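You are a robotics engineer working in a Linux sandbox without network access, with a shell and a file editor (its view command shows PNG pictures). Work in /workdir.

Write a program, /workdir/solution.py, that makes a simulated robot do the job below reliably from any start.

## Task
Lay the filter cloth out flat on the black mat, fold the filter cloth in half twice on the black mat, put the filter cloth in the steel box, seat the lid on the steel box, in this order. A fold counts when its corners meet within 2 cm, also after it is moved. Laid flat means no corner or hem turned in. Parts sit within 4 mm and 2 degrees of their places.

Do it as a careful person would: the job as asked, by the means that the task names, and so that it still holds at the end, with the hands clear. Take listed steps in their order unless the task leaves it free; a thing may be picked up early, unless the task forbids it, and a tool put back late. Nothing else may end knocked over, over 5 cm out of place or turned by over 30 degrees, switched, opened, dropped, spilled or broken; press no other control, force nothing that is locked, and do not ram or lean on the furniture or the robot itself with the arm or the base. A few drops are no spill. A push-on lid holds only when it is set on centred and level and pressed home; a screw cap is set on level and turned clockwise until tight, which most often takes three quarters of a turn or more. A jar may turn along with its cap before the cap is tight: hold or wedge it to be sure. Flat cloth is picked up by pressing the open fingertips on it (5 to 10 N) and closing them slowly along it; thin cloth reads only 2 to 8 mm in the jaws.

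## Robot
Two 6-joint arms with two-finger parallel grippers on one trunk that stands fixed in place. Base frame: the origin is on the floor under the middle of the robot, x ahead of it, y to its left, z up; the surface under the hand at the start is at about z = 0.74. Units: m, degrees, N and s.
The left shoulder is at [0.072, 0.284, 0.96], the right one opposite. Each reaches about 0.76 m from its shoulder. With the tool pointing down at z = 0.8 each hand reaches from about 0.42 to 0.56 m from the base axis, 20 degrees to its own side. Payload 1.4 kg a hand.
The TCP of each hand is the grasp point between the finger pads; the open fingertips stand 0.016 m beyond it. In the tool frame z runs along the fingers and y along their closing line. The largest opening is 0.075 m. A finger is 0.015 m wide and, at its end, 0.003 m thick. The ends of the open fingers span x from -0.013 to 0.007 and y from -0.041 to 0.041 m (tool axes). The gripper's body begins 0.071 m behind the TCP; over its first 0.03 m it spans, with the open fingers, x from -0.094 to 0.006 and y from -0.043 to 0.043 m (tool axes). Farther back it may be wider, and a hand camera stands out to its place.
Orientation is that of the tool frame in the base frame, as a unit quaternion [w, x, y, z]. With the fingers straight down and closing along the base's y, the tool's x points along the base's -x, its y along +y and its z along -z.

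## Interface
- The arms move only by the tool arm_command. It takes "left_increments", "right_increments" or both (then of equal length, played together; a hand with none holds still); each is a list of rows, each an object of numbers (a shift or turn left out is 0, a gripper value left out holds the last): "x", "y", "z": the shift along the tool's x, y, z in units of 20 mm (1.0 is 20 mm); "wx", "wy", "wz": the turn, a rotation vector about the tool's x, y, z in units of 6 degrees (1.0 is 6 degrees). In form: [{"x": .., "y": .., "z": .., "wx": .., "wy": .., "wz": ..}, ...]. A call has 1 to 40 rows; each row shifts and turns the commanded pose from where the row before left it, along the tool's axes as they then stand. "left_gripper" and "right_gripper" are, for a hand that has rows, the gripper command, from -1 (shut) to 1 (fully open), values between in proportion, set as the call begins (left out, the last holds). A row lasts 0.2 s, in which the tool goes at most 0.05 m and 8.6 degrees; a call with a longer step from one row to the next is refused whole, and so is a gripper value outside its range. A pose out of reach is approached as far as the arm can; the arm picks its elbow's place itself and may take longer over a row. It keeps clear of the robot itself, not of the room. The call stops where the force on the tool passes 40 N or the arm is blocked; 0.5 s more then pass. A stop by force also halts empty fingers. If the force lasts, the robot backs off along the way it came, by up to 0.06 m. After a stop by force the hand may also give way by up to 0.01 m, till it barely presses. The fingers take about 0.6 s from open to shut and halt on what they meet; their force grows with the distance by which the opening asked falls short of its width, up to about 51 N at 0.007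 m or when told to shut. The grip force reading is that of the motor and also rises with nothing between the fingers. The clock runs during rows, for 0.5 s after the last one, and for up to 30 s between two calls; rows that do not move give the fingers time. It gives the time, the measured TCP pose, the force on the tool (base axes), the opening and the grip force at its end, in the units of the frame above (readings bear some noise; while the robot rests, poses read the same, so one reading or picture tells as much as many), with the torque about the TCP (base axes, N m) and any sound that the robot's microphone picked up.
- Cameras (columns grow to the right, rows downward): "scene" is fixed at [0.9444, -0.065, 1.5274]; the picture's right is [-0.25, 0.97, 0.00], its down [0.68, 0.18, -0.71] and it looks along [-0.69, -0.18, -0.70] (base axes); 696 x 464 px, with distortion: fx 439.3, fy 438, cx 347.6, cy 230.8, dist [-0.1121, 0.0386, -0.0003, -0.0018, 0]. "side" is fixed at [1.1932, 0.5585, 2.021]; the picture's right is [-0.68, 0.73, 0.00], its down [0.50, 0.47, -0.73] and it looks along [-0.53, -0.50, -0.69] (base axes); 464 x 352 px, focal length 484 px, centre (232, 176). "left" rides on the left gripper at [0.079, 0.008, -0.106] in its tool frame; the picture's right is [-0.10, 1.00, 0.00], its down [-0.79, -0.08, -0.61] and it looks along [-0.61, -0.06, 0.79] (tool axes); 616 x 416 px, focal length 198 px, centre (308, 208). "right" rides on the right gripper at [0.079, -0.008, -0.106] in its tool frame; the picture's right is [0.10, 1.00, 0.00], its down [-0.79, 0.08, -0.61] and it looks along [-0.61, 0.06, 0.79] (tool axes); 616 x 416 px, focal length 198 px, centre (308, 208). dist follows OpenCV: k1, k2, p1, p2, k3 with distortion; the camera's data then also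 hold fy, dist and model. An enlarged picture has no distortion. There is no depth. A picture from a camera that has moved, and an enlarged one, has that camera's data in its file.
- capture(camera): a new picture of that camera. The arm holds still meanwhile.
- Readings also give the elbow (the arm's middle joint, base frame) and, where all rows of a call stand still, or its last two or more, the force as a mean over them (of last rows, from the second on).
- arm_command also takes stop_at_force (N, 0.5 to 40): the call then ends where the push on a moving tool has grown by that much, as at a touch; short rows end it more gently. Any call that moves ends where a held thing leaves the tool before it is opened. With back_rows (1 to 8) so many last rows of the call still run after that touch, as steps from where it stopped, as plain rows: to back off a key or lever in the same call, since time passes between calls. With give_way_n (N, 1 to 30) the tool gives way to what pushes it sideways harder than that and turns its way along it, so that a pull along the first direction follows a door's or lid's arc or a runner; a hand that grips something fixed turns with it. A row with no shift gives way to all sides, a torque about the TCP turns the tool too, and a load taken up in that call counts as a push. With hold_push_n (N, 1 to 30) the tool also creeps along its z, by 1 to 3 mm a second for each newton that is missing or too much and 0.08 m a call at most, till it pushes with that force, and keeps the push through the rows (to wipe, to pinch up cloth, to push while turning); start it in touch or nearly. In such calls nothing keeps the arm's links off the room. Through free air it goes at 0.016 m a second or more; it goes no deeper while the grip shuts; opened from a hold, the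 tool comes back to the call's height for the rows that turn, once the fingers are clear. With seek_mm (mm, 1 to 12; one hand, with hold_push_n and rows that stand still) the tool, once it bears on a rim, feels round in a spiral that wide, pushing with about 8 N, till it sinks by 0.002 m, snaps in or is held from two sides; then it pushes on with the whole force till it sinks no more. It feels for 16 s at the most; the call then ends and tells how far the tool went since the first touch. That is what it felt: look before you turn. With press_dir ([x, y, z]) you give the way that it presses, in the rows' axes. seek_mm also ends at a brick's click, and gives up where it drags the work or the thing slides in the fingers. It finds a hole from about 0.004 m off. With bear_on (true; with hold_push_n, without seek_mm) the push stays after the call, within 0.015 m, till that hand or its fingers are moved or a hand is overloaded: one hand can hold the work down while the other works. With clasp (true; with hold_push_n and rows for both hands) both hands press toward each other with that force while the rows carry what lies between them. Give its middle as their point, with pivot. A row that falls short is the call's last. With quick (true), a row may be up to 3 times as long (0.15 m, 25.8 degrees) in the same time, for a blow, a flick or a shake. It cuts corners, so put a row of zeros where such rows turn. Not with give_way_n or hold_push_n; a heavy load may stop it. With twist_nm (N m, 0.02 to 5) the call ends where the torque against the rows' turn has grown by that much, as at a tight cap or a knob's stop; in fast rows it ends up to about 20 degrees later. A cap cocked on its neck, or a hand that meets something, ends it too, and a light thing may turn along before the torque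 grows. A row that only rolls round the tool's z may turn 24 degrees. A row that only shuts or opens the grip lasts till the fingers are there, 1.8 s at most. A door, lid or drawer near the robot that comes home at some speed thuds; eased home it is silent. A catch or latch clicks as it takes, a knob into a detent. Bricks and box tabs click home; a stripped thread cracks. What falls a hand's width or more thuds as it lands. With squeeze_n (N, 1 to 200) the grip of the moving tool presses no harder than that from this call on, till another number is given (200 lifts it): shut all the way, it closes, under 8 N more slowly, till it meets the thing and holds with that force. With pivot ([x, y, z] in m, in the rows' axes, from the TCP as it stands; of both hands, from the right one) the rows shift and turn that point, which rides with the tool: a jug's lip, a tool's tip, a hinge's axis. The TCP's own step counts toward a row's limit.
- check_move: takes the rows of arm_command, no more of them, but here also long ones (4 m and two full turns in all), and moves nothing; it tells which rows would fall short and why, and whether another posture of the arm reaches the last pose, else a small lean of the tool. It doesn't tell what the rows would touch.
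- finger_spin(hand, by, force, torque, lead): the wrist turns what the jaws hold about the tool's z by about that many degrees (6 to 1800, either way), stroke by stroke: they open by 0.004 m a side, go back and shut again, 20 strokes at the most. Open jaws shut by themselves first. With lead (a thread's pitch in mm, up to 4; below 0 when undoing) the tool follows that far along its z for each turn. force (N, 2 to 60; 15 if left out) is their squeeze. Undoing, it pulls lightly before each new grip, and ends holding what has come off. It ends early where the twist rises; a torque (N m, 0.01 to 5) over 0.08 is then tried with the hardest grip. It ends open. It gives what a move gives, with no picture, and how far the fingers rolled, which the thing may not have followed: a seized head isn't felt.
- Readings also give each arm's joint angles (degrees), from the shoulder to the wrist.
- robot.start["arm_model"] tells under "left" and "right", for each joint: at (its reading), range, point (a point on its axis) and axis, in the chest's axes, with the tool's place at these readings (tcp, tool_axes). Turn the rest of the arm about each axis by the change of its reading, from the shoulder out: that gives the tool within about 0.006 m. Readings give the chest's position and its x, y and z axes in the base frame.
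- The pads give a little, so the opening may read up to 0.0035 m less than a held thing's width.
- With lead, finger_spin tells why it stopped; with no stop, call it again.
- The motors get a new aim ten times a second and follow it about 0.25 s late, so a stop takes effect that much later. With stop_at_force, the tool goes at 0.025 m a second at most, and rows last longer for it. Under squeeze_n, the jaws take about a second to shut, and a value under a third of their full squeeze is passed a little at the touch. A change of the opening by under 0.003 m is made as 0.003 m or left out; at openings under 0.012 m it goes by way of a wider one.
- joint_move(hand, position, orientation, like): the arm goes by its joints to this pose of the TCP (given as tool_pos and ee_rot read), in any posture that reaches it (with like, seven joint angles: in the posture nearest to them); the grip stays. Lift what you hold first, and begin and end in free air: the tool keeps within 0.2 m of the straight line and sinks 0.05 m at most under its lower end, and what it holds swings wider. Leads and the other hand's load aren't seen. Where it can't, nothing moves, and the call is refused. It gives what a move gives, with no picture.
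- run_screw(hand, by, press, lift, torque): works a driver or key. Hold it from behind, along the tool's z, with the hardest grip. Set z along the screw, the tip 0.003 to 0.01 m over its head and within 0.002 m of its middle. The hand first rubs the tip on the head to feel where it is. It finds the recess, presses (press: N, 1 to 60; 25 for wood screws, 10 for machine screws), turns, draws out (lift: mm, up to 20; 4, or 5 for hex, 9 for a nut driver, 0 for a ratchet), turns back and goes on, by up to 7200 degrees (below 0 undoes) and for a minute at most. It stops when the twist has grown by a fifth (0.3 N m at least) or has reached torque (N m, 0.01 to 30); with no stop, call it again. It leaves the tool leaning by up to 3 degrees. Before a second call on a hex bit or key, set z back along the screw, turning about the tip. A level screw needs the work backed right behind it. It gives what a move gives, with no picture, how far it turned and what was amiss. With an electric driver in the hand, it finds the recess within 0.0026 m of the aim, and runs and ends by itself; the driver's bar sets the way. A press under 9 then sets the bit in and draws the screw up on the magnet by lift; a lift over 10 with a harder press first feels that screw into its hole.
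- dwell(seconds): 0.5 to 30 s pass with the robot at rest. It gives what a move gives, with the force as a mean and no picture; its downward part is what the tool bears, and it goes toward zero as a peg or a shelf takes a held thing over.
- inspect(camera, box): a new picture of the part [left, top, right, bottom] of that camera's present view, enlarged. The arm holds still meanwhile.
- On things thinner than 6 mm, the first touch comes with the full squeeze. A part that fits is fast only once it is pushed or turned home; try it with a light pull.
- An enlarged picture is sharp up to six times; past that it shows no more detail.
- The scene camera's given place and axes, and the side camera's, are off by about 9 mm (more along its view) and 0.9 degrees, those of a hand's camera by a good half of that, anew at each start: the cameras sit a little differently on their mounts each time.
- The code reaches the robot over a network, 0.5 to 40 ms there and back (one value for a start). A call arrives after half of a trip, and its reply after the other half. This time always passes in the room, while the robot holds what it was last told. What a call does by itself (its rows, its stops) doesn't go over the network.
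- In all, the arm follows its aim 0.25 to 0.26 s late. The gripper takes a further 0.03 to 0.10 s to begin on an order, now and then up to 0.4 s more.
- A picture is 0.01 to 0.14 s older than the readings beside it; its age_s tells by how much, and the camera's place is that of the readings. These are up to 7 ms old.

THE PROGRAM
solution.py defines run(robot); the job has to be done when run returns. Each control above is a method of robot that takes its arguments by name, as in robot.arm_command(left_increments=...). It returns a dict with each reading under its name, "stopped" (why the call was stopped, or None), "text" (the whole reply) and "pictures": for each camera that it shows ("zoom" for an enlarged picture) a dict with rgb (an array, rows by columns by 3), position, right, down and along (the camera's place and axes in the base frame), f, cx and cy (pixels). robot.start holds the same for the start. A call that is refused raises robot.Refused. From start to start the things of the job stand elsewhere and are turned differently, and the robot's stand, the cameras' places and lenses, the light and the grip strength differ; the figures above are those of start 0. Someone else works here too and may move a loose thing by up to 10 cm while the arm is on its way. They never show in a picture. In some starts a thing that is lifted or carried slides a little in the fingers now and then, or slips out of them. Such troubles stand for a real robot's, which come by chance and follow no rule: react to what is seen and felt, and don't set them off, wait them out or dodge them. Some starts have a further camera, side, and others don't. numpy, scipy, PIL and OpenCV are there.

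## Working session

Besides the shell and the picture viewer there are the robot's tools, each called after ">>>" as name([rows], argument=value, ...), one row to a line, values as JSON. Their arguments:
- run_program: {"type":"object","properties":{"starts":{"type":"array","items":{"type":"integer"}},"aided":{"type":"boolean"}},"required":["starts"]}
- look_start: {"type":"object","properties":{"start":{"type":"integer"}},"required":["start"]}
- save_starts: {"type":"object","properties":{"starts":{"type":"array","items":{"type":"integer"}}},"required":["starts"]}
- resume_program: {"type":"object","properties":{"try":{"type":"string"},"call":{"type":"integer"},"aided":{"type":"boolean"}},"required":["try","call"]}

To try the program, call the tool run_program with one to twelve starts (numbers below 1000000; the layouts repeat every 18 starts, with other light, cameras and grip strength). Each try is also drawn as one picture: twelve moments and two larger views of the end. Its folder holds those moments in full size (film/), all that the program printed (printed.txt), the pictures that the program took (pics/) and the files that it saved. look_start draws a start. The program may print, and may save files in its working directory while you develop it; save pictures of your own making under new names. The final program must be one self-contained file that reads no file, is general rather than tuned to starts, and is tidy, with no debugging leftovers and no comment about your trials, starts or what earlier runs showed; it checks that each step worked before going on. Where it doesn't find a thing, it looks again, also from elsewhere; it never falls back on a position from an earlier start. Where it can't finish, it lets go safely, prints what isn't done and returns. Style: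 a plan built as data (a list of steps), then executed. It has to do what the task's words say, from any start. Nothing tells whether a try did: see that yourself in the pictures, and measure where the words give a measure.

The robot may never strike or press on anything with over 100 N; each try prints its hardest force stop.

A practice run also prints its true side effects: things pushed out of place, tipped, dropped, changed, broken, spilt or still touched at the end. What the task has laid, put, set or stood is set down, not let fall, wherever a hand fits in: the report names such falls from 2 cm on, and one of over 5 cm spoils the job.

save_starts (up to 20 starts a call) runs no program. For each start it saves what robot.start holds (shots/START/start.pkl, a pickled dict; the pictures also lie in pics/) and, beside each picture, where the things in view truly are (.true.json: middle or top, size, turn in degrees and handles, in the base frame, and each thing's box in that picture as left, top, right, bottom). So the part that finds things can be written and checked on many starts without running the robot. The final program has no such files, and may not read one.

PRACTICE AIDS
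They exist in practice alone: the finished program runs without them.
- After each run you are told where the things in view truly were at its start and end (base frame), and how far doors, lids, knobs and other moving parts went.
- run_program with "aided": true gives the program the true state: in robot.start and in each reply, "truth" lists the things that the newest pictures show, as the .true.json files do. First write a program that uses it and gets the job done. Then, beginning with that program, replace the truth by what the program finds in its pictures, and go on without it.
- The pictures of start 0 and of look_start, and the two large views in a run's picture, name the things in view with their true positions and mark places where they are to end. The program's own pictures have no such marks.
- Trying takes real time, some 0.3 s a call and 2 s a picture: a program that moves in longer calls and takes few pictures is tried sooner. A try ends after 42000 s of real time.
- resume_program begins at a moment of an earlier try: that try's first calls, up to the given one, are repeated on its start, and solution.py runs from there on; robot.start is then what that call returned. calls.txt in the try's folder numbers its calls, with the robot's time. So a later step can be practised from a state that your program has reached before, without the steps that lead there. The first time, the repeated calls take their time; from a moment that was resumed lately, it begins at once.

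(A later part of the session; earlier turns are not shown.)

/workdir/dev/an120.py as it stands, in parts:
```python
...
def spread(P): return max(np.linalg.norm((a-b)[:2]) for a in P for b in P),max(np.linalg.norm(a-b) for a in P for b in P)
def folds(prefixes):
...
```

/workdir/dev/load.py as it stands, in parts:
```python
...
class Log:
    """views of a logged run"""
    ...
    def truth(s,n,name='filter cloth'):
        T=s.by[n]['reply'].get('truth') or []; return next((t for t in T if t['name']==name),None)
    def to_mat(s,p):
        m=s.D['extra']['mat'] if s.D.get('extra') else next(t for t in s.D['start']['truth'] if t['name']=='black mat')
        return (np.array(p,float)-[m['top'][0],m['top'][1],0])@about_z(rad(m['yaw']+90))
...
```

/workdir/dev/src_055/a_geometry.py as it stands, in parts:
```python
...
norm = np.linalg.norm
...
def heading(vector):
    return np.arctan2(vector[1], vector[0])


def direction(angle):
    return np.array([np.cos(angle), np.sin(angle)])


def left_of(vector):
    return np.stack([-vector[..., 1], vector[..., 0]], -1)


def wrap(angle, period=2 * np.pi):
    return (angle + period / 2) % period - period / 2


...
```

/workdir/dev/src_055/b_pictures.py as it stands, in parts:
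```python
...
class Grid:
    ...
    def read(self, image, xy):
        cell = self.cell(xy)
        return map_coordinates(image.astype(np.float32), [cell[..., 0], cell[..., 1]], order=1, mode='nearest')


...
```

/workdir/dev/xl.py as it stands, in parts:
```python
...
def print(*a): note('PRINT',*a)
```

>>> run_program(starts=[223,224,225,226,227,228,229,230,231,232,233,235], aided=true)

```text
start 223: the program ran to its end; ended at 432 s after 371 calls; force stops 0; side effects: none; picture: runs/055_start223/film.png
truly, at the start (base frame, m): filter cloth middle [0.343, 0.367, 0.756], its own corners [[0.364, 0.458, 0.742], [0.421, 0.341, 0.741], [0.404, 0.249, 0.741], [0.205, 0.378, 0.741]], 30% lying open; black mat top [0.43, 0.03, 0.742], turned -90.0 degrees; cloth box top [0.33, -0.287, 0.744], turned -90.0 degrees; steel lid middle [0.623, -0.29, 0.757], turned -103.0 degrees; steel box middle [0.33, -0.287, 0.765], turned -90.0 degrees
truly, at the end (base frame, m): filter cloth middle [0.312, -0.286, 0.748], its own corners [[0.383, -0.207, 0.747], [0.386, -0.206, 0.745], [0.372, -0.204, 0.753], [0.386, -0.21, 0.749]], 25% lying open; black mat top [0.43, 0.03, 0.742], turned -90.0 degrees; steel lid middle [0.331, -0.288, 0.801], turned -90.0 degrees; steel box middle [0.33, -0.287, 0.765], turned -90.0 degrees

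start 224: the program ran to its end; ended at 634 s after 620 calls; force stops 0; side effects: none; picture: runs/055_start224/film.png
truly, at the start (base frame, m): filter cloth middle [0.433, 0.312, 0.757], its own corners [[0.473, 0.395, 0.742], [0.509, 0.26, 0.744], [0.479, 0.2, 0.743], [0.339, 0.329, 0.741]], 28% lying open; black mat top [0.48, 0.03, 0.742], turned -90.0 degrees; cloth box top [0.38, -0.287, 0.744], turned -90.0 degrees; steel lid middle [0.678, -0.251, 0.758], turned -132.0 degrees; steel box middle [0.38, -0.287, 0.765], turned -90.0 degrees
truly, at the end (base frame, m): filter cloth middle [0.358, -0.295, 0.75], its own corners [[0.435, -0.216, 0.751], [0.429, -0.246, 0.758], [0.42, -0.23, 0.754], [0.434, -0.22, 0.751]], 25% lying open; black mat top [0.48, 0.03, 0.742], turned -90.0 degrees; cloth box top [0.387, -0.298, 0.744], turned -89.0 degrees; steel lid middle [0.375, -0.299, 0.801], turned -89.0 degrees; steel box middle [0.387, -0.298, 0.765], turned -89.0 degrees

start 225: the program ran to its end; ended at 451 s after 383 calls; force stops 0; side effects: none; picture: runs/055_start225/film.png
truly, at the start (base frame, m): filter cloth middle [0.445, 0.262, 0.756], its own corners [[0.444, 0.374, 0.742], [0.499, 0.254, 0.782], [0.543, 0.158, 0.743], [0.38, 0.189, 0.743]], 33% lying open; black mat top [0.53, 0.03, 0.742], turned -90.0 degrees; cloth box top [0.43, -0.287, 0.744], turned -90.0 degrees; steel lid middle [0.73, -0.211, 0.758], turned -68.0 degrees; steel box middle [0.43, -0.287, 0.765], turned -90.0 degrees
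truly, at the end (base frame, m): filter cloth middle [0.413, -0.292, 0.749], its own corners [[0.495, -0.217, 0.747], [0.497, -0.221, 0.745], [0.473, -0.212, 0.753], [0.481, -0.221, 0.758]], 26% lying open; black mat top [0.53, 0.03, 0.742], turned -90.0 degrees; cloth box top [0.431, -0.289, 0.744], turned -91.0 degrees; steel lid middle [0.432, -0.29, 0.801], turned -91.0 degrees; steel box middle [0.431, -0.289, 0.765], turned -91.0 degrees

start 226: the program ran to its end; ended at 576 s after 543 calls; force stops 0; side effects: none; picture: runs/055_start226/film.png
truly, at the start (base frame, m): filter cloth middle [0.313, 0.327, 0.757], its own corners [[0.341, 0.419, 0.743], [0.387, 0.277, 0.741], [0.375, 0.209, 0.743], [0.198, 0.303, 0.741]], 27% lying open; black mat top [0.43, 0.03, 0.742], turned -90.0 degrees; cloth box top [0.33, -0.287, 0.744], turned -90.0 degrees; steel lid middle [0.639, -0.255, 0.758], turned 104.0 degrees; steel box middle [0.33, -0.287, 0.765], turned -90.0 degrees
truly, at the end (base frame, m): filter cloth middle [0.291, -0.305, 0.752], its own corners [[0.341, -0.255, 0.79], [0.35, -0.253, 0.789], [0.3, -0.259, 0.782], [0.304, -0.264, 0.785]], 22% lying open; black mat top [0.43, 0.03, 0.742], turned -90.0 degrees; cloth box top [0.254, -0.309, 0.744], turned -87.0 degrees; steel lid middle [0.501, -0.308, 0.757], turned 91.0 degrees; steel box middle [0.254, -0.309, 0.765], turned -87.0 degrees

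start 227: the program ran to its end; ended at 480 s after 434 calls; force stops 0; side effects: none; picture: runs/055_start227/film.png
truly, at the start (base frame, m): filter cloth middle [0.369, 0.231, 0.762], its own corners [[0.409, 0.295, 0.741], [0.392, 0.155, 0.743], [0.39, 0.112, 0.743], [0.322, 0.284, 0.741]], 23% lying open; black mat top [0.43, -0.02, 0.742], turned -90.0 degrees; cloth box top [0.33, -0.337, 0.744], turned -90.0 degrees; steel lid middle [0.581, -0.254, 0.758], turned -78.0 degrees; steel box middle [0.33, -0.337, 0.765], turned -90.0 degrees
truly, at the end (base frame, m): filter cloth middle [0.342, -0.341, 0.748], its own corners [[0.41, -0.257, 0.752], [0.405, -0.265, 0.76], [0.416, -0.27, 0.756], [0.413, -0.257, 0.745]], 25% lying open; black mat top [0.43, -0.02, 0.742], turned -90.0 degrees; cloth box top [0.33, -0.337, 0.744], turned -90.0 degrees; steel lid middle [0.331, -0.336, 0.801], turned -90.0 degrees; steel box middle [0.33, -0.337, 0.765], turned -90.0 degrees

start 228: the program ran to its end; ended at 550 s after 560 calls; force stops 0; side effects: none; picture: runs/055_start228/film.png
truly, at the start (base frame, m): filter cloth middle [0.421, 0.213, 0.758], its own corners [[0.411, 0.322, 0.744], [0.511, 0.198, 0.753], [0.506, 0.154, 0.751], [0.361, 0.16, 0.743]], 28% lying open; black mat top [0.48, -0.02, 0.742], turned -90.0 degrees; cloth box top [0.38, -0.337, 0.744], turned -90.0 degrees; steel lid middle [0.667, -0.355, 0.757], turned -13.0 degrees; steel box middle [0.38, -0.337, 0.765], turned -90.0 degrees
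truly, at the end (base frame, m): filter cloth middle [0.366, -0.34, 0.749], its own corners [[0.449, -0.265, 0.746], [0.433, -0.276, 0.756], [0.436, -0.269, 0.761], [0.447, -0.265, 0.745]], 26% lying open; black mat top [0.48, -0.02, 0.742], turned -90.0 degrees; cloth box top [0.383, -0.338, 0.744], turned -90.0 degrees; steel lid middle [0.384, -0.34, 0.801], turned 0.0 degrees; steel box middle [0.383, -0.338, 0.765], turned -90.0 degrees

start 229: the program ran to its end; ended at 653 s after 606 calls; force stops 0; side effects: none; picture: runs/055_start229/film.png
truly, at the start (base frame, m): filter cloth middle [0.429, 0.252, 0.758], its own corners [[0.464, 0.34, 0.743], [0.502, 0.197, 0.741], [0.467, 0.133, 0.743], [0.354, 0.272, 0.741]], 25% lying open; black mat top [0.48, -0.02, 0.742], turned -90.0 degrees; cloth box top [0.38, -0.337, 0.744], turned -90.0 degrees; steel lid middle [0.643, -0.302, 0.758], turned -8.0 degrees; steel box middle [0.38, -0.337, 0.765], turned -90.0 degrees
truly, at the end (base frame, m): filter cloth middle [0.427, 0.006, 0.744], its own corners [[0.585, -0.159, 0.743], [0.273, -0.138, 0.763], [0.276, 0.168, 0.751], [0.588, 0.158, 0.753]], 98% lying open; black mat top [0.48, -0.02, 0.742], turned -90.0 degrees; cloth box top [0.38, -0.337, 0.744], turned -90.0 degrees; steel lid middle [0.643, -0.302, 0.758], turned -8.0 degrees; steel box middle [0.38, -0.337, 0.765], turned -90.0 degrees

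start 230: the program ran to its end; ended at 342 s after 529 calls; force stops 0; side effects: none; picture: runs/055_start230/film.png
truly, at the start (base frame, m): filter cloth middle [0.302, 0.295, 0.757], its own corners [[0.348, 0.389, 0.743], [0.377, 0.239, 0.759], [0.358, 0.192, 0.741], [0.203, 0.298, 0.741]], 29% lying open; black mat top [0.43, -0.07, 0.742], turned -90.0 degrees; cloth box top [0.33, -0.387, 0.744], turned -90.0 degrees; steel lid middle [0.608, -0.395, 0.757], turned 176.0 degrees; steel box middle [0.33, -0.387, 0.765], turned -90.0 degrees
truly, at the end (base frame, m): filter cloth middle [0.439, -0.063, 0.743], its own corners [[0.594, -0.228, 0.743], [0.606, 0.09, 0.743], [0.29, 0.104, 0.75], [0.281, -0.21, 0.754]], 99% lying open; black mat top [0.43, -0.07, 0.742], turned -90.0 degrees; cloth box top [0.33, -0.387, 0.744], turned -90.0 degrees; steel lid middle [0.608, -0.395, 0.757], turned 176.0 degrees; steel box middle [0.33, -0.387, 0.765], turned -90.0 degrees

start 231: the program ran to its end; ended at 324 s after 291 calls; force stops 0; side effects: none; picture: runs/055_start231/film.png
truly, at the start (base frame, m): filter cloth middle [0.392, 0.264, 0.757], its own corners [[0.423, 0.333, 0.742], [0.46, 0.213, 0.741], [0.408, 0.143, 0.741], [0.335, 0.298, 0.741]], 22% lying open; black mat top [0.48, -0.07, 0.742], turned -90.0 degrees; cloth box top [0.38, -0.387, 0.744], turned -90.0 degrees; steel lid middle [0.644, -0.39, 0.757], turned 85.0 degrees; steel box middle [0.38, -0.387, 0.765], turned -90.0 degrees
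truly, at the end (base frame, m): filter cloth middle [0.375, -0.384, 0.748], its own corners [[0.438, -0.302, 0.762], [0.434, -0.303, 0.758], [0.434, -0.294, 0.748], [0.439, -0.295, 0.747]], 26% lying open; black mat top [0.48, -0.07, 0.742], turned -90.0 degrees; cloth box top [0.38, -0.387, 0.744], turned -90.0 degrees; steel lid middle [0.381, -0.389, 0.801], turned 90.0 degrees; steel box middle [0.38, -0.387, 0.765], turned -90.0 degrees

start 232: the program ran to its end; ended at 344 s after 271 calls; force stops 0; side effects: none; picture: runs/055_start232/film.png
truly, at the start (base frame, m): filter cloth middle [0.434, 0.249, 0.758], its own corners [[0.468, 0.357, 0.743], [0.511, 0.201, 0.761], [0.49, 0.14, 0.741], [0.357, 0.204, 0.741]], 29% lying open; black mat top [0.53, -0.07, 0.742], turned -90.0 degrees; cloth box top [0.43, -0.387, 0.744], turned -90.0 degrees; steel lid middle [0.686, -0.363, 0.758], turned -103.0 degrees; steel box middle [0.43, -0.387, 0.765], turned -90.0 degrees
truly, at the end (base frame, m): filter cloth middle [0.433, -0.391, 0.75], its own corners [[0.519, -0.328, 0.748], [0.501, -0.3, 0.748], [0.499, -0.306, 0.748], [0.49, -0.318, 0.757]], 26% lying open; black mat top [0.53, -0.07, 0.742], turned -90.0 degrees; cloth box top [0.433, -0.388, 0.744], turned -90.0 degrees; steel lid middle [0.435, -0.389, 0.801], turned -90.0 degrees; steel box middle [0.433, -0.388, 0.765], turned -90.0 degrees

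start 233: the program ran to its end; ended at 663 s after 597 calls; force stops 0; side effects: none; picture: runs/055_start233/film.png
truly, at the start (base frame, m): filter cloth middle [0.4, 0.304, 0.757], its own corners [[0.391, 0.382, 0.743], [0.477, 0.292, 0.741], [0.479, 0.2, 0.743], [0.255, 0.291, 0.741]], 29% lying open; black mat top [0.48, 0.03, 0.742], turned -90.0 degrees; cloth box top [0.38, -0.287, 0.744], turned -90.0 degrees; steel lid middle [0.642, -0.254, 0.758], turned -76.0 degrees; steel box middle [0.38, -0.287, 0.765], turned -90.0 degrees
truly, at the end (base frame, m): filter cloth middle [0.368, -0.297, 0.749], its own corners [[0.443, -0.234, 0.756], [0.445, -0.24, 0.759], [0.453, -0.23, 0.759], [0.456, -0.224, 0.745]], 26% lying open; black mat top [0.48, 0.03, 0.742], turned -90.0 degrees; cloth box top [0.379, -0.287, 0.744], turned -90.0 degrees; steel lid middle [0.642, -0.254, 0.758], turned -76.0 degrees; steel box middle [0.379, -0.287, 0.765], turned -90.0 degrees

start 235: the program ran to its end; ended at 415 s after 379 calls; force stops 0; side effects: none; picture: runs/055_start235/film.png
truly, at the start (base frame, m): filter cloth middle [0.336, 0.196, 0.759], its own corners [[0.384, 0.274, 0.742], [0.355, 0.116, 0.743], [0.354, 0.059, 0.743], [0.232, 0.208, 0.741]], 28% lying open; black mat top [0.43, -0.07, 0.742], turned -90.0 degrees; cloth box top [0.33, -0.387, 0.744], turned -90.0 degrees; steel lid middle [0.659, -0.388, 0.757], turned -176.0 degrees; steel box middle [0.33, -0.387, 0.765], turned -90.0 degrees
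truly, at the end (base frame, m): filter cloth middle [0.318, -0.391, 0.749], its own corners [[0.393, -0.316, 0.75], [0.395, -0.319, 0.745], [0.381, -0.312, 0.759], [0.378, -0.331, 0.75]], 27% lying open; black mat top [0.43, -0.07, 0.742], turned -90.0 degrees; cloth box top [0.33, -0.389, 0.744], turned -91.0 degrees; steel lid middle [0.331, -0.391, 0.801], turned 179.0 degrees; steel box middle [0.33, -0.389, 0.765], turned -91.0 degrees
```

```bash
cd /workdir && python3 dev/an120.py 055 -v; for r in runs/055*; do echo "== $r"; grep -a '####\|PRINT\|FLAP\|creases\|DRAWN\|NO SIDE\|UNDONE' $r/notes.txt | cut -c1-260 | sed 's/ \+/ /g'; done
```

```text
055_start223 hem-1 W F1 [3 0] [-8 -11] F2 x[-3 4 -6 4] y[-3 -1 1 3] z[1 2 5 9] 10/12 BOX x[-4 -1 -4 10] y[2 0 -4 2] z[3 5 7 11] 15/16
055_start224 hem-1 W F1 [-3 3] [1 0] F2 x[3 4 -7 0] y[2 7 -10 2] z[5 4 19 18] 20/25 BOX x[-5 -6 1 9] y[8 12 -18 -1] z[9 9 16 12] 31/32
055_start225 hem-1 W F1 [-2 5] [-2 0] F2 x[0 -2 2 0] y[-5 2 2 2] z[1 2 14 9] 7/15 BOX x[-10 -8 6 14] y[-3 1 -3 6] z[3 5 16 11] 26/27
055_start226 hem-1 W F1 [-1 1] [-19 -7] F2 x[1 3 -7 2] y[-4 -1 4 0] z[1 2 1 8] 11/12 BOX x[-28 -19 21 26] y[8 4 -8 -4] z[49 50 41 36] 55/57
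055_start227 hem+1 W F1 [2 -5] [0 -6] F2 x[-7 -2 6 4] y[-1 -1 -2 3] z[1 9 16 13] 13/20 BOX x[-5 -5 3 8] y[2 -1 -6 5] z[3 10 18 14] 14/19
055_start228 hem-1 W F1 [-13 11] [-2 0] F2 x[5 -6 0 1] y[-6 8 0 -3] z[1 1 12 20] 18/23 BOX x[-6 -8 8 5] y[4 4 -8 -1] z[3 4 14 20] 20/22
055_start229 hem-1 W F1 [3 -6] [-3 -5] F2 x[-7 -1 7 2] y[-4 -7 7 3] z[1 9 13 10] 18/21
055_start231 hem+1 W F1 [1 2] [-1 -1] F2 x[-6 0 2 4] y[0 -1 0 2] z[3 3 15 6] 11/15 BOX x[-4 -4 4 4] y[2 -2 -2 2] z[5 6 16 20] 9/17
055_start232 hem+1 W F1 [4 0] [1 -15] F2 x[-10 -3 3 9] y[-5 -2 -7 13] z[2 3 13 11] 26/28 BOX x[-13 -7 5 15] y[-1 -3 -12 17] z[6 6 15 6] 33/33
055_start233 hem-1 W F1 [7 -5] [2 -2] F2 x[-6 -2 6 2] y[-2 2 0 0] z[1 10 16 11] 12/19 BOX x[-7 -4 4 6] y[8 2 -8 -2] z[3 17 17 14] 19/24
055_start235 hem-1 W F1 [3 1] [2 -1] F2 x[-6 -1 5 1] y[-1 6 -5 -1] z[1 7 8 15] 13/16 BOX x[-8 -7 9 5] y[1 3 -11 8] z[3 8 8 17] 21/21
11 F2 mean x [-3.3 -0.5  1.   2.7] y [-2.5  1.2 -0.9  2.2] z [ 1.6  4.7 12.  11.8]
   sd x [4.7 3.  5.  2.6] y [2.3 4.2 4.7 3.9] z [1.2 3.2 5.1 4.1]
   flap mean [3.7 1.3 8.7] sd [6.  5.2 3.3]
   NT-NB mean [2.8 3.7 3.1] sd [5.1 4.4 3.6]
   FT-FB mean [-1.7 -3.1  0.2] sd [5.2 6.9 5.5]
   xy [12.5 17.8 20.2] 0.82 D [19.2 23.  25.2] 0.64
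   unbiased xy [13.7 17.8 22.6] 0.82 D [17.1 22.9 24.3] 0.73
   ideal flap xy [ 8.6 13.9 17.8] 0.91 D [15.  17.7 21. ] 0.82
== runs/055_start223
NO SIDE CAMERA
[12 13s] #### find the box and the lid 1
[23 22s] #### spread the cloth out 1
[42 55s] #### spread the cloth out 2
[69 91s] #### spread the cloth out 3
[108 141s] #### spread the cloth out 4
[146 177s] #### lay its corners flat 1
[177 204s] #### lay its corners flat 2
[208 231s] #### fold the cloth in half 1
[265 309s] #### fold the cloth in half again 1
[286 334s] FLAP [[7, 1, 6], [0, -1, 1], [22, -2, 22], [13, -4, 28]] tips [19, -14, 15] [31, -126, 16] excess [5, 3] line [-59] pulls [9, 4] [0]
[290 338s] FLAP [[7, 1, 6], [0, -1, 1], [15, -4, 24], [6, -5, 30]] tips [12, -14, 17] [27, -126, 17] excess [3, -1] line [-59] pulls [5, 0] [0]
[295 341s] snap end FLAP [[7, 1, 6], [0, -1, 1], [10, -5, 24], [2, -5, 30]] tips [7, -15, 17] [25, -127, 14]
[302 349s] creases 0
[302 349s] #### put the cloth in the box 1
[321 388s] creases 48
[323 388s] #### seat the lid on the box 1
[371 432s] LEFT UNDONE []
== runs/055_start224
[12 13s] #### find the box and the lid 1
[30 29s] DRAWN tip [107, -291, 10] F [-1.0, 0.0, 15.0] lid [-0.5 1.1] 0.2d z1.3 sl[0. 0.] q [4.0, 52.0, 84.0, 16.0, 0.0, 3.0]
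[32 31s] DRAWN tip [105, -288, 12] F [1.0, -0.0, 2.0] lid [-2.5 -0.9] -0.8d z1.3 sl[0. 0.] q [4.0, 48.0, 93.0, 5.0, 1.0, 4.0]
[40 37s] #### spread the cloth out 1
[61 71s] #### spread the cloth out 2
[91 108s] #### spread the cloth out 3
[123 152s] #### spread the cloth out 4
[171 193s] #### lay its corners flat 1
[213 228s] #### lay its corners flat 2
[250 254s] #### lay its corners flat 3
[290 286s] #### fold the cloth in half 1
[352 366s] #### fold the cloth in half again 1
[408 430s] FLAP [[13, 10, 5], [13, -10, 21], [22, 1, 23], [12, 5, 7]] tips [18, -13, 14] [30, -117, 14] excess [-1, -2] line [-53] pulls [0, 0] [-8]
[413 434s] FLAP [[12, 11, 5], [12, -15, 20], [21, -5, 21], [12, 6, 6]] tips [16, -19, 13] [28, -123, 13] excess [-1, -1] line [-54] pulls [0, 0] [0]
[415 434s] snap end FLAP [[12, 11, 5], [12, -15, 20], [21, -5, 21], [12, 6, 6]] tips [16, -19, 13] [28, -123, 13]
[424 447s] creases 0
[424 447s] #### put the cloth in the box 1
[448 494s] creases 135
[451 494s] #### seat the lid on the box 1
[510 545s] #### seat the lid on the box 2
[565 590s] #### seat the lid on the box 3
[620 634s] LEFT UNDONE ['seat the lid on the box']
== runs/055_start225
[12 13s] #### find the box and the lid 1
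[30 30s] DRAWN tip [112, -253, 10] F [-8.0, 0.0, 13.0] lid [-0.8 -0.2] -0.4d z0.4 sl[0. 0.] q [7.0, 64.0, 60.0, 25.0, 1.0, 2.0]
[32 32s] DRAWN tip [104, -253, 13] F [1.0, -1.0, 3.0] lid [-1.8 -2.2] -1.4d z0.4 sl[0. 0.] q [7.0, 56.0, 76.0, 11.0, 1.0, 2.0]
[40 37s] #### spread the cloth out 1
[77 90s] #### spread the cloth out 2
[105 126s] #### spread the cloth out 3
[114 144s] PRINT spread the cloth out: row 3 steps farther than a row can; nothing moved
[125 153s] #### spread the cloth out 4
[155 201s] #### spread the cloth out 5
[199 238s] #### fold the cloth in half 1
[258 316s] #### fold the cloth in half again 1
[280 343s] FLAP [[4, 3, 13], [7, 0, 1], [23, -6, 18], [24, -3, 19]] tips [19, -15, 16] [28, -127, 14] excess [6, 5] line [-59] pulls [9, 8] [0]
[285 346s] FLAP [[2, 3, 15], [7, 0, 1], [14, -7, 19], [15, -4, 20]] tips [10, -16, 17] [16, -126, 14] excess [3, -2] line [-60] pulls [5, 0] [0]
[291 350s] snap end FLAP [[2, 4, 11], [7, 0, 1], [7, -5, 15], [8, -2, 16]] tips [3, -14, 13] [23, -125, 16]
[300 357s] creases 0
[300 357s] #### put the cloth in the box 1
[324 404s] creases 0
[327 404s] #### seat the lid on the box 1
[382 451s] LEFT UNDONE []
== runs/055_start226
[12 14s] #### find the box and the lid 1
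[30 30s] DRAWN tip [116, -292, 9] F [-8.0, -1.0, 14.0] lid [-0.9 -0.9] 0.4d z2.3 sl[0. 0.] q [4.0, 47.0, 92.0, 17.0, 0.0, -0.0]
[32 32s] DRAWN tip [111, -291, 11] F [1.0, -1.0, 1.0] lid [-5.9 -4.9] -3.6d z-0.7 sl[0. 0.] q [4.0, 43.0, 104.0, 3.0, 1.0, -1.0]
[40 38s] #### spread the cloth out 1
[61 72s] #### spread the cloth out 2
[92 110s] #### spread the cloth out 3
[139 149s] #### lay its corners flat 1
[176 177s] #### fold the cloth in half 1
[241 264s] #### fold the cloth in half again 1
[263 290s] FLAP [[3, 3, 5], [1, 0, 1], [15, -6, 30], [9, 6, 41]] tips [18, -18, 18] [28, -123, 17] excess [0, -2] line None pulls [0, 0] [0]
[265 290s] snap end FLAP [[3, 3, 5], [1, 0, 1], [15, -6, 30], [9, 6, 41]] tips [18, -18, 18] [28, -123, 17]
[274 303s] creases 0
[274 303s] #### put the cloth in the box 1
[298 346s] creases 128
[301 346s] #### seat the lid on the box 1
[318 363s] PRINT seat the lid on the box: the box is not where it was
[328 376s] #### seat the lid on the box 2
[334 381s] PRINT seat the lid on the box: the lid is no longer where it was
[339 386s] #### seat the lid on the box 3
[356 403s] PRINT seat the lid on the box: the box is not where it was
[366 416s] #### seat the lid on the box 4
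[383 431s] PRINT seat the lid on the box: the box is not where it was
[393 444s] #### seat the lid on the box 5
[449 495s] #### seat the lid on the box 6
[465 508s] PRINT seat the lid on the box: the box is not where it was
[485 527s] #### seat the lid on the box 7
[496 539s] PRINT seat the lid on the box: the lid is not in the hand
[514 552s] #### seat the lid on the box 8
[525 563s] PRINT seat the lid on the box: the lid is not in the hand
[543 576s] LEFT UNDONE ['seat the lid on the box']
== runs/055_start227
[12 13s] #### find the box and the lid 1
[26 23s] #### make room for the cloth 1
[35 33s] PRINT make room for the cloth: the lid is not in the hand
[45 41s] #### make room for the cloth 2
[67 67s] #### spread the cloth out 1
[88 103s] #### spread the cloth out 2
[109 136s] #### spread the cloth out 3
[139 174s] #### spread the cloth out 4
[184 212s] #### lay its corners flat 1
[224 245s] #### fold the cloth in half 1
[289 328s] #### fold the cloth in half again 1
[316 361s] FLAP [[4, 1, 13], [14, -7, 22], [21, -6, 17], [-1, 3, 1]] tips [17, -14, 14] [22, -134, 14] excess [4, 1] line [-58] pulls [7, 2] [0]
[320 363s] FLAP [[4, 1, 12], [10, -6, 24], [17, -5, 19], [-1, 3, 1]] tips [13, -13, 16] [21, -133, 14] excess [1, -3] line [-55] pulls [1, 0] [0]
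[322 363s] snap end FLAP [[4, 1, 12], [10, -6, 24], [17, -5, 19], [-1, 3, 1]] tips [13, -13, 16] [21, -133, 14]
[331 372s] creases 0
[331 372s] #### put the cloth in the box 1
[354 410s] creases 10
[357 410s] #### seat the lid on the box 1
[369 424s] PRINT seat the lid on the box: the lid is not in the hand
[379 433s] #### seat the lid on the box 2
[434 480s] LEFT UNDONE []
== runs/055_start228
[12 14s] #### find the box and the lid 1
[30 30s] DRAWN tip [97, -326, 8] F [-2.0, -1.0, 15.0] lid [-0.2 0.6] -0.2d z0.9 sl[0. 0.] q [-6.0, 48.0, 92.0, 9.0, 2.0, 2.0]
[32 32s] DRAWN tip [86, -327, 11] F [0.0, -1.0, 2.0] lid [-11.2 6.6] 2.8d z0.9 sl[0. 0.] q [-6.0, 44.0, 101.0, -0.0, 2.0, 2.0]
[40 38s] #### spread the cloth out 1
[61 70s] #### spread the cloth out 2
[90 108s] #### spread the cloth out 3
[134 141s] #### lay its corners flat 1
[171 168s] #### lay its corners flat 2
[208 196s] #### lay its corners flat 3
[255 240s] #### lay its corners flat 4
[302 282s] #### lay its corners flat 5
[339 310s] #### lay its corners flat 6
[376 338s] #### fold the cloth in half 1
[438 420s] #### fold the cloth in half again 1
[463 450s] FLAP [[3, 5, 3], [20, -6, 23], [21, -10, 20], [14, -9, 1]] tips [17, -15, 16] [30, -127, 20] excess [5, 3] line [-62] pulls [8, 5] [0]
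[468 454s] FLAP [[3, 5, 3], [15, -9, 25], [14, -13, 22], [14, -9, 1]] tips [11, -17, 18] [24, -128, 18] excess [1, -1] line [-64] pulls [2, 0] [0]
[470 454s] snap end FLAP [[3, 5, 3], [15, -9, 25], [14, -13, 22], [14, -9, 1]] tips [11, -17, 18] [24, -128, 18]
[479 463s] creases 0
[479 463s] #### put the cloth in the box 1
[500 501s] creases 137
[503 501s] #### seat the lid on the box 1
[560 550s] LEFT UNDONE []
== runs/055_start229
[12 13s] #### find the box and the lid 1
[26 22s] #### spread the cloth out 1
[47 56s] #### spread the cloth out 2
[76 92s] #### spread the cloth out 3
[106 133s] #### spread the cloth out 4
[134 168s] #### spread the cloth out 5
[178 204s] #### lay its corners flat 1
[215 232s] #### fold the cloth in half 1
[268 305s] #### fold the cloth in half again 1
[293 335s] FLAP [[23, -9, 27], [24, -3, 29], [6, -5, 13], [-1, 0, 1]] tips [22, -17, 20] [31, -134, 21] excess [6, 7] line [-69] pulls [9, 11] [8]
[298 339s] FLAP [[16, -2, 25], [19, 3, 27], [6, -5, 13], [-1, 0, 1]] tips [15, -10, 19] [17, -126, 19] excess [2, -3] line [-67] pulls [3, 0] [0]
[304 343s] snap end FLAP [[13, -5, 26], [16, 1, 28], [6, -5, 13], [-1, 0, 1]] tips [11, -13, 20] [16, -129, 16]
[313 351s] #### spread the cloth out 6
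[334 383s] #### spread the cloth out 7
[355 415s] #### spread the cloth out 8
[376 448s] #### spread the cloth out 9
[404 484s] #### spread the cloth out 10
[447 518s] #### lay its corners flat 2
[492 560s] #### lay its corners flat 3
[529 588s] #### lay its corners flat 4
[566 617s] #### lay its corners flat 5
[606 649s] LEFT UNDONE ['lay its corners flat', 'turn the cloth the right way', 'fold the cloth in half', 'fold the cloth in half again', 'put the cloth in the box', 'seat the lid on the box']
== runs/055_start230
[12 13s] #### find the box and the lid 1
[26 22s] #### spread the cloth out 1
[50 61s] #### spread the cloth out 2
[83 109s] #### spread the cloth out 3
[130 148s] #### lay its corners flat 1
[167 176s] #### lay its corners flat 2
[214 218s] #### lay its corners flat 3
[254 249s] #### lay its corners flat 4
[299 288s] #### fold the cloth in half 1
[299 288s] PRINT fold the cloth in half: the line is out of reach
[322 294s] #### fold the cloth in half 2
[322 294s] PRINT fold the cloth in half: the line is out of reach
[345 298s] #### fold the cloth in half 3
[345 298s] PRINT fold the cloth in half: the line is out of reach
[368 303s] #### fold the cloth in half 4
[368 303s] PRINT fold the cloth in half: the line is out of reach
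[391 308s] #### fold the cloth in half 5
[391 308s] PRINT fold the cloth in half: the line is out of reach
[414 313s] #### fold the cloth in half 6
[414 313s] PRINT fold the cloth in half: the line is out of reach
[437 318s] #### fold the cloth in half 7
[437 318s] PRINT fold the cloth in half: the line is out of reach
[460 324s] #### fold the cloth in half 8
[460 324s] PRINT fold the cloth in half: the line is out of reach
[483 329s] #### fold the cloth in half 9
[483 329s] PRINT fold the cloth in half: the line is out of reach
[506 334s] #### fold the cloth in half 10
[506 334s] PRINT fold the cloth in half: the line is out of reach
[529 339s] LEFT UNDONE ['fold the cloth in half', 'fold the cloth in half again', 'put the cloth in the box', 'seat the lid on the box']
== runs/055_start231
[12 13s] #### find the box and the lid 1
[26 22s] #### spread the cloth out 1
[47 55s] #### spread the cloth out 2
[75 91s] #### spread the cloth out 3
[122 130s] #### fold the cloth in half 1
[176 202s] #### fold the cloth in half again 1
[198 227s] FLAP [[13, -1, 22], [11, -7, 18], [5, 1, 6], [0, 1, 5]] tips [15, -12, 12] [30, -125, 15] excess [-1, -8] line [-57] pulls [0, 0] [-5]
[202 230s] FLAP [[16, -7, 23], [16, -13, 20], [5, 1, 6], [0, 1, 6]] tips [21, -17, 15] [29, -127, 16] excess [2, -3] line [-60] pulls [3, 0] [0]
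[208 233s] snap end FLAP [[12, -7, 23], [12, -13, 19], [5, 1, 6], [0, 1, 6]] tips [16, -19, 14] [30, -128, 15]
[217 241s] creases 0
[217 241s] #### put the cloth in the box 1
[237 280s] creases 0
[240 280s] #### seat the lid on the box 1
[291 323s] LEFT UNDONE []
== runs/055_start232
NO SIDE CAMERA
[12 13s] #### find the box and the lid 1
[23 22s] #### spread the cloth out 1
[42 64s] #### spread the cloth out 2
[69 102s] #### spread the cloth out 3
[111 144s] #### fold the cloth in half 1
[168 224s] #### fold the cloth in half again 1
[189 249s] FLAP [[20, -7, 21], [-2, -2, 3], [5, 0, 3], [16, -16, 18]] tips [19, -15, 16] [29, -135, 19] excess [1, -1] line [-67] pulls [1, 0] [6]
[193 252s] FLAP [[19, -2, 22], [-2, -2, 2], [5, 0, 3], [17, -11, 18]] tips [18, -10, 17] [29, -129, 18] excess [1, -2] line [-65] pulls [2, 0] [0]
[194 252s] snap end FLAP [[19, -2, 22], [-2, -2, 2], [5, 0, 3], [17, -11, 18]] tips [18, -10, 17] [29, -129, 18]
[201 261s] creases 0
[201 261s] #### put the cloth in the box 1
[219 295s] creases 0
[221 295s] #### seat the lid on the box 1
[271 344s] LEFT UNDONE []
== runs/055_start233
[12 13s] #### find the box and the lid 1
[26 22s] #### spread the cloth out 1
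[50 60s] #### spread the cloth out 2
[78 99s] #### spread the cloth out 3
[87 108s] #### spread the cloth out 4
[117 148s] #### spread the cloth out 5
[146 185s] #### spread the cloth out 6
[167 217s] #### spread the cloth out 7
[196 255s] #### spread the cloth out 8
[225 292s] #### spread the cloth out 9
[269 328s] #### lay its corners flat 1
[306 357s] #### lay its corners flat 2
[350 396s] #### lay its corners flat 3
[387 424s] #### turn the cloth the right way 1
[434 467s] #### lay its corners flat 4
[471 494s] #### fold the cloth in half 1
[528 571s] #### fold the cloth in half again 1
[550 598s] FLAP [[20, -2, 16], [19, -2, 17], [6, 2, 16], [-1, 2, 1]] tips [17, -12, 13] [25, -123, 15] excess [0, 6] line [-61] pulls [1, 10] [0]
[555 602s] FLAP [[25, -7, 19], [24, -6, 20], [9, 0, 18], [0, 2, 1]] tips [23, -17, 16] [19, -125, 15] excess [-2, 6] line [-66] pulls [0, 10] [0]
[561 606s] snap end FLAP [[24, -4, 20], [23, -4, 21], [8, 0, 18], [0, 2, 1]] tips [21, -16, 17] [9, -124, 17]
[570 619s] creases 0
[570 619s] #### put the cloth in the box 1
[594 661s] creases 0
[597 661s] LEFT UNDONE ['seat the lid on the box']
== runs/055_start235
[12 14s] #### find the box and the lid 1
[30 31s] DRAWN tip [140, -307, 10] F [-6.0, 2.0, 15.0] lid [-74.2 -34.2] 1.2d z1.3 sl[0. 0.] q [-10.0, 50.0, 86.0, 16.0, 3.0, -2.0]
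[32 33s] DRAWN tip [132, -304, 13] F [0.0, -0.0, 4.0] lid [-83.2 -33.2] 1.2d z1.3 sl[0. 0.] q [-10.0, 44.0, 98.0, 3.0, 4.0, -2.0]
[40 38s] #### spread the cloth out 1
[61 74s] #### spread the cloth out 2
[90 110s] #### spread the cloth out 3
[138 152s] #### lay its corners flat 1
[175 180s] #### fold the cloth in half 1
[238 264s] #### fold the cloth in half again 1
[263 295s] FLAP [[7, 5, 11], [1, -2, 1], [24, -9, 19], [25, -11, 17]] tips [20, -17, 17] [27, -123, 16] excess [6, -1] line [-64] pulls [9, 0] [0]
[268 299s] FLAP [[7, 5, 11], [1, -2, 1], [16, -10, 22], [16, -11, 19]] tips [11, -17, 19] [26, -125, 15] excess [4, -3] line [-66] pulls [7, 0] [0]
[274 302s] snap end FLAP [[7, 5, 11], [1, -2, 1], [11, -10, 20], [11, -11, 18]] tips [5, -17, 18] [33, -120, 21]
[283 310s] creases 0
[283 310s] #### put the cloth in the box 1
[307 358s] creases 70
[310 358s] #### seat the lid on the box 1
[358 398s] #### seat the lid on the box 2
[364 402s] PRINT seat the lid on the box: the lid is no longer where it was
[379 414s] LEFT UNDONE []
```

```bash
cd /workdir && cat > dev/an162.py <<'EOF'
# tow change in true packet axes
exec(open('/workdir/dev/load.py').read())
sys.path.insert(0,'/workdir/dev'); from an120 import folds,spread
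from multiprocessing import Pool
def one(r):
    L=Log(r['run']); out=dict(r)
    for key in('F2','BOX'):
        n=int(r[key+'n'].split()[0]); T=next(t for m in range(n,0,-1) if m in L.by for t in [L.truth(m,'filter cloth')] if t)
        B=next(t for m in range(n,0,-1) if m in L.by for t in [L.truth(m,'steel box')] if t)
        out[key+'mid']=L.to_mat(T['centre'])*1e3; out[key+'box']=L.to_mat(B['centre'])*1e3; out[key+'open']=T['lies_open']
    return out
R=[r for r in folds(['053','054','055']) if 'BOX' in r and 'F2' in r]
with Pool(8) as p: R=p.map(one,R)
pickle.dump(R,open('/workdir/dev/tow.pkl','wb'))
for r in sorted(R,key=lambda r:r['hem']):
    P={}
    for key in('F2','BOX'):
        C=r[key]; d=C[:,:2].mean(0)-r[key+'mid'][:2]; a=heading(-d)+r['hem']*np.pi/4
        F=np.array([direction(a),r['hem']*left_of(direction(a))]).T; P[key]=(C[:,:2]-C[0,:2])@F; r[key+'a']=np.degrees(wrap(a)); r[key+'d']=norm(d)
    D=P['BOX']-P['F2']; I=lambda x:np.array(x).round().astype(int).tolist()
    print(r['run'][:3],r['run'][-3:],f"{r['hem']:+d} xy %.0f>%.0f"%(spread(r['F2'])[0],spread(r['BOX'])[0]),f"a {r['F2a']:.0f}>{r['BOXa']:.0f} d {r['F2d']:.0f}>{r['BOXd']:.0f}",'F2',I(P['F2'][1:]),'chg',I(D[1:]),'z',I(r['BOX'][:,2]),'mid-box',I((r['BOXmid']-r['BOXbox'])[:2]),'from',I((r['F2mid'])[:2]),'boxmoved',I((r['BOXbox']-r['F2box'])[:2]))
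EOF
python3 dev/an162.py
```

```text
053 202 -1 xy 7>27 a -3>-173 d 105>104 F2 [[4, 5], [5, 2], [6, 4]] chg [[12, -2], [13, -5], [21, -1]] z [6, 19, 15, 17] mid-box [-5, 15] from [-135, 78] boxmoved [0, 0]
053 203 -1 xy 15>12 a -1>-174 d 98>102 F2 [[-7, 11], [-12, 8], [-10, 11]] chg [[13, -11], [17, -19], [20, -12]] z [12, 13, 19, 18] mid-box [-11, 16] from [-124, 26] boxmoved [0, 0]
053 205 -1 xy 14>12 a -2>-174 d 106>105 F2 [[1, 4], [-8, 2], [3, -6]] chg [[-1, -5], [7, -4], [8, 5]] z [6, 20, 22, 20] mid-box [-11, 16] from [-64, 21] boxmoved [0, 0]
053 206 -1 xy 14>14 a -2>-175 d 107>102 F2 [[1, -3], [-3, 10], [4, 2]] chg [[-4, 3], [2, -10], [7, -3]] z [22, 24, 28, 27] mid-box [-9, 21] from [-116, 12] boxmoved [0, 0]
053 207 -1 xy 14>24 a 1>-174 d 97>95 F2 [[-6, 13], [-5, 6], [-4, 13]] chg [[15, -17], [25, -18], [28, -18]] z [24, 29, 26, 30] mid-box [-16, 19] from [-138, 12] boxmoved [0, 0]
053 208 -1 xy 11>13 a -0>-149 d 103>92 F2 [[3, 5], [-5, 6], [-6, 9]] chg [[0, -4], [1, -6], [-3, -5]] z [1, 7, 1, 10] mid-box [154, 202] from [-75, 17] boxmoved [0, 0]
053 210 -1 xy 21>23 a -1>-175 d 104>107 F2 [[4, 12], [10, 18], [15, 9]] chg [[1, -12], [5, -18], [8, -9]] z [3, 7, 12, 17] mid-box [-1, 17] from [-111, 28] boxmoved [0, 0]
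054 211 -1 xy 12>93 a -3>179 d 101>66 F2 [[6, 5], [0, -4], [1, -6]] chg [[3, 0], [68, -29], [90, -16]] z [17, 10, 30, 8] mid-box [10, -10] from [-121, 26] boxmoved [0, 0]
054 215 -1 xy 29>27 a -4>-175 d 106>108 F2 [[3, 1], [-25, -8], [-18, -10]] chg [[2, -1], [5, -4], [11, -1]] z [3, 5, 3, 7] mid-box [-19, 3] from [-116, 24] boxmoved [0, 0]
055 223 -1 xy 10>15 a -2>-176 d 104>106 F2 [[7, 2], [-3, 4], [7, 6]] chg [[-4, -4], [3, -9], [7, -4]] z [3, 5, 7, 11] mid-box [-18, 1] from [-65, 19] boxmoved [0, 0]
055 224 -1 xy 20>31 a -3>177 d 99>98 F2 [[1, 5], [-11, -12], [-3, 0]] chg [[-2, -1], [15, -15], [16, -10]] z [9, 9, 16, 12] mid-box [-28, 3] from [-119, 28] boxmoved [-3, -1]
055 225 -1 xy 7>26 a -1>-180 d 103>104 F2 [[-2, 7], [1, 7], [-1, 7]] chg [[4, -3], [15, -7], [25, 2]] z [3, 5, 16, 11] mid-box [-18, -3] from [-144, 16] boxmoved [-2, 0]
055 226 -1 xy 11>55 a -1>-165 d 105>56 F2 [[2, 3], [-8, 8], [1, 4]] chg [[7, -4], [59, -11], [54, -1]] z [49, 50, 41, 36] mid-box [36, 7] from [-83, 14] boxmoved [-53, -17]
055 228 -1 xy 18>20 a -4>178 d 98>104 F2 [[-10, 15], [-5, 6], [-4, 3]] chg [[8, -15], [18, -19], [15, -9]] z [3, 4, 14, 20] mid-box [-18, -2] from [-110, 25] boxmoved [0, 0]
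055 233 -1 xy 12>19 a 0>174 d 101>104 F2 [[5, 4], [12, 1], [9, 1]] chg [[-3, -10], [-3, -18], [3, -12]] z [3, 17, 17, 14] mid-box [-11, -10] from [-107, 17] boxmoved [-1, 0]
055 235 -1 xy 13>21 a -5>-179 d 97>99 F2 [[6, 7], [11, -5], [7, -1]] chg [[-5, -4], [7, -7], [6, 8]] z [3, 8, 8, 17] mid-box [-11, -2] from [-64, 74] boxmoved [-2, 0]
053 199 +1 xy 10>21 a 0>-91 d 101>95 F2 [[5, 2], [10, -2], [7, -5]] chg [[-2, -7], [1, -13], [8, -10]] z [14, 26, 29, 33] mid-box [22, -1] from [-55, 69] boxmoved [0, 0]
053 200 +1 xy 17>17 a 1>-81 d 97>90 F2 [[-11, 13], [-13, 5], [-11, 6]] chg [[10, -15], [23, -16], [24, -17]] z [25, 28, 36, 36] mid-box [-2, 19] from [-140, 62] boxmoved [0, 0]
053 201 +1 xy 9>11 a 2>-86 d 102>103 F2 [[2, -2], [0, -6], [-4, -8]] chg [[-2, -2], [8, -2], [4, 6]] z [4, 8, 13, 15] mid-box [7, 16] from [-138, 60] boxmoved [0, 0]
053 209 +1 xy 17>15 a 5>-85 d 103>103 F2 [[6, 4], [-8, -4], [-2, 7]] chg [[-4, -4], [12, -7], [1, -5]] z [3, 5, 21, 15] mid-box [19, 13] from [-48, 7] boxmoved [0, 0]
054 212 +1 xy 14>17 a 3>-90 d 100>103 F2 [[2, 8], [2, -6], [-1, -1]] chg [[-7, -8], [-16, -4], [-9, -11]] z [4, 5, 17, 12] mid-box [6, -18] from [-57, 61] boxmoved [0, 0]
054 213 +1 xy 11>12 a 1>-94 d 106>109 F2 [[-1, 4], [-11, 3], [0, 0]] chg [[-1, -4], [6, -8], [7, -3]] z [3, 4, 5, 14] mid-box [12, -15] from [-102, 64] boxmoved [0, 0]
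054 217 +1 xy 11>16 a 0>-95 d 103>99 F2 [[1, 3], [11, 2], [5, 1]] chg [[-17, -5], [-22, -13], [-13, -7]] z [23, 14, 23, 24] mid-box [17, -15] from [-55, 69] boxmoved [0, 0]
054 218 +1 xy 9>9 a 1>-94 d 107>108 F2 [[5, 4], [-1, 9], [3, 2]] chg [[-7, -7], [-7, -15], [-4, -11]] z [12, 11, 8, 16] mid-box [13, -17] from [-140, 59] boxmoved [0, 0]
054 219 +1 xy 22>27 a 4>-92 d 102>106 F2 [[-2, 4], [-6, -12], [-14, -14]] chg [[-2, -7], [-5, -10], [3, -10]] z [3, 10, 15, 14] mid-box [6, -17] from [-141, 55] boxmoved [0, 0]
054 220 +1 xy 5>18 a 2>-95 d 102>102 F2 [[0, -5], [2, -3], [3, -3]] chg [[-9, -6], [-5, -14], [-3, -9]] z [16, 10, 17, 19] mid-box [11, -16] from [-138, 69] boxmoved [0, 0]
054 221 +1 xy 18>15 a 2>-94 d 105>107 F2 [[2, 4], [-9, -10], [-5, -8]] chg [[-5, -5], [2, -4], [2, -1]] z [3, 11, 17, 17] mid-box [12, -12] from [-120, 9] boxmoved [0, 0]
055 227 +1 xy 13>14 a 2>-86 d 100>105 F2 [[5, 0], [13, -2], [11, 4]] chg [[-5, -3], [-6, -7], [2, -1]] z [3, 10, 18, 14] mid-box [12, -5] from [-51, 10] boxmoved [0, 0]
055 231 +1 xy 11>9 a 2>-81 d 104>105 F2 [[6, -1], [9, 0], [11, 2]] chg [[-8, -3], [-2, -5], [-4, -3]] z [5, 6, 16, 20] mid-box [-5, 3] from [-94, 68] boxmoved [0, 0]
055 232 +1 xy 26>33 a 1>-87 d 103>104 F2 [[7, 3], [13, -2], [19, 18]] chg [[-1, -5], [4, -10], [10, -1]] z [6, 6, 15, 6] mid-box [2, -4] from [-135, 63] boxmoved [0, 0]
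```

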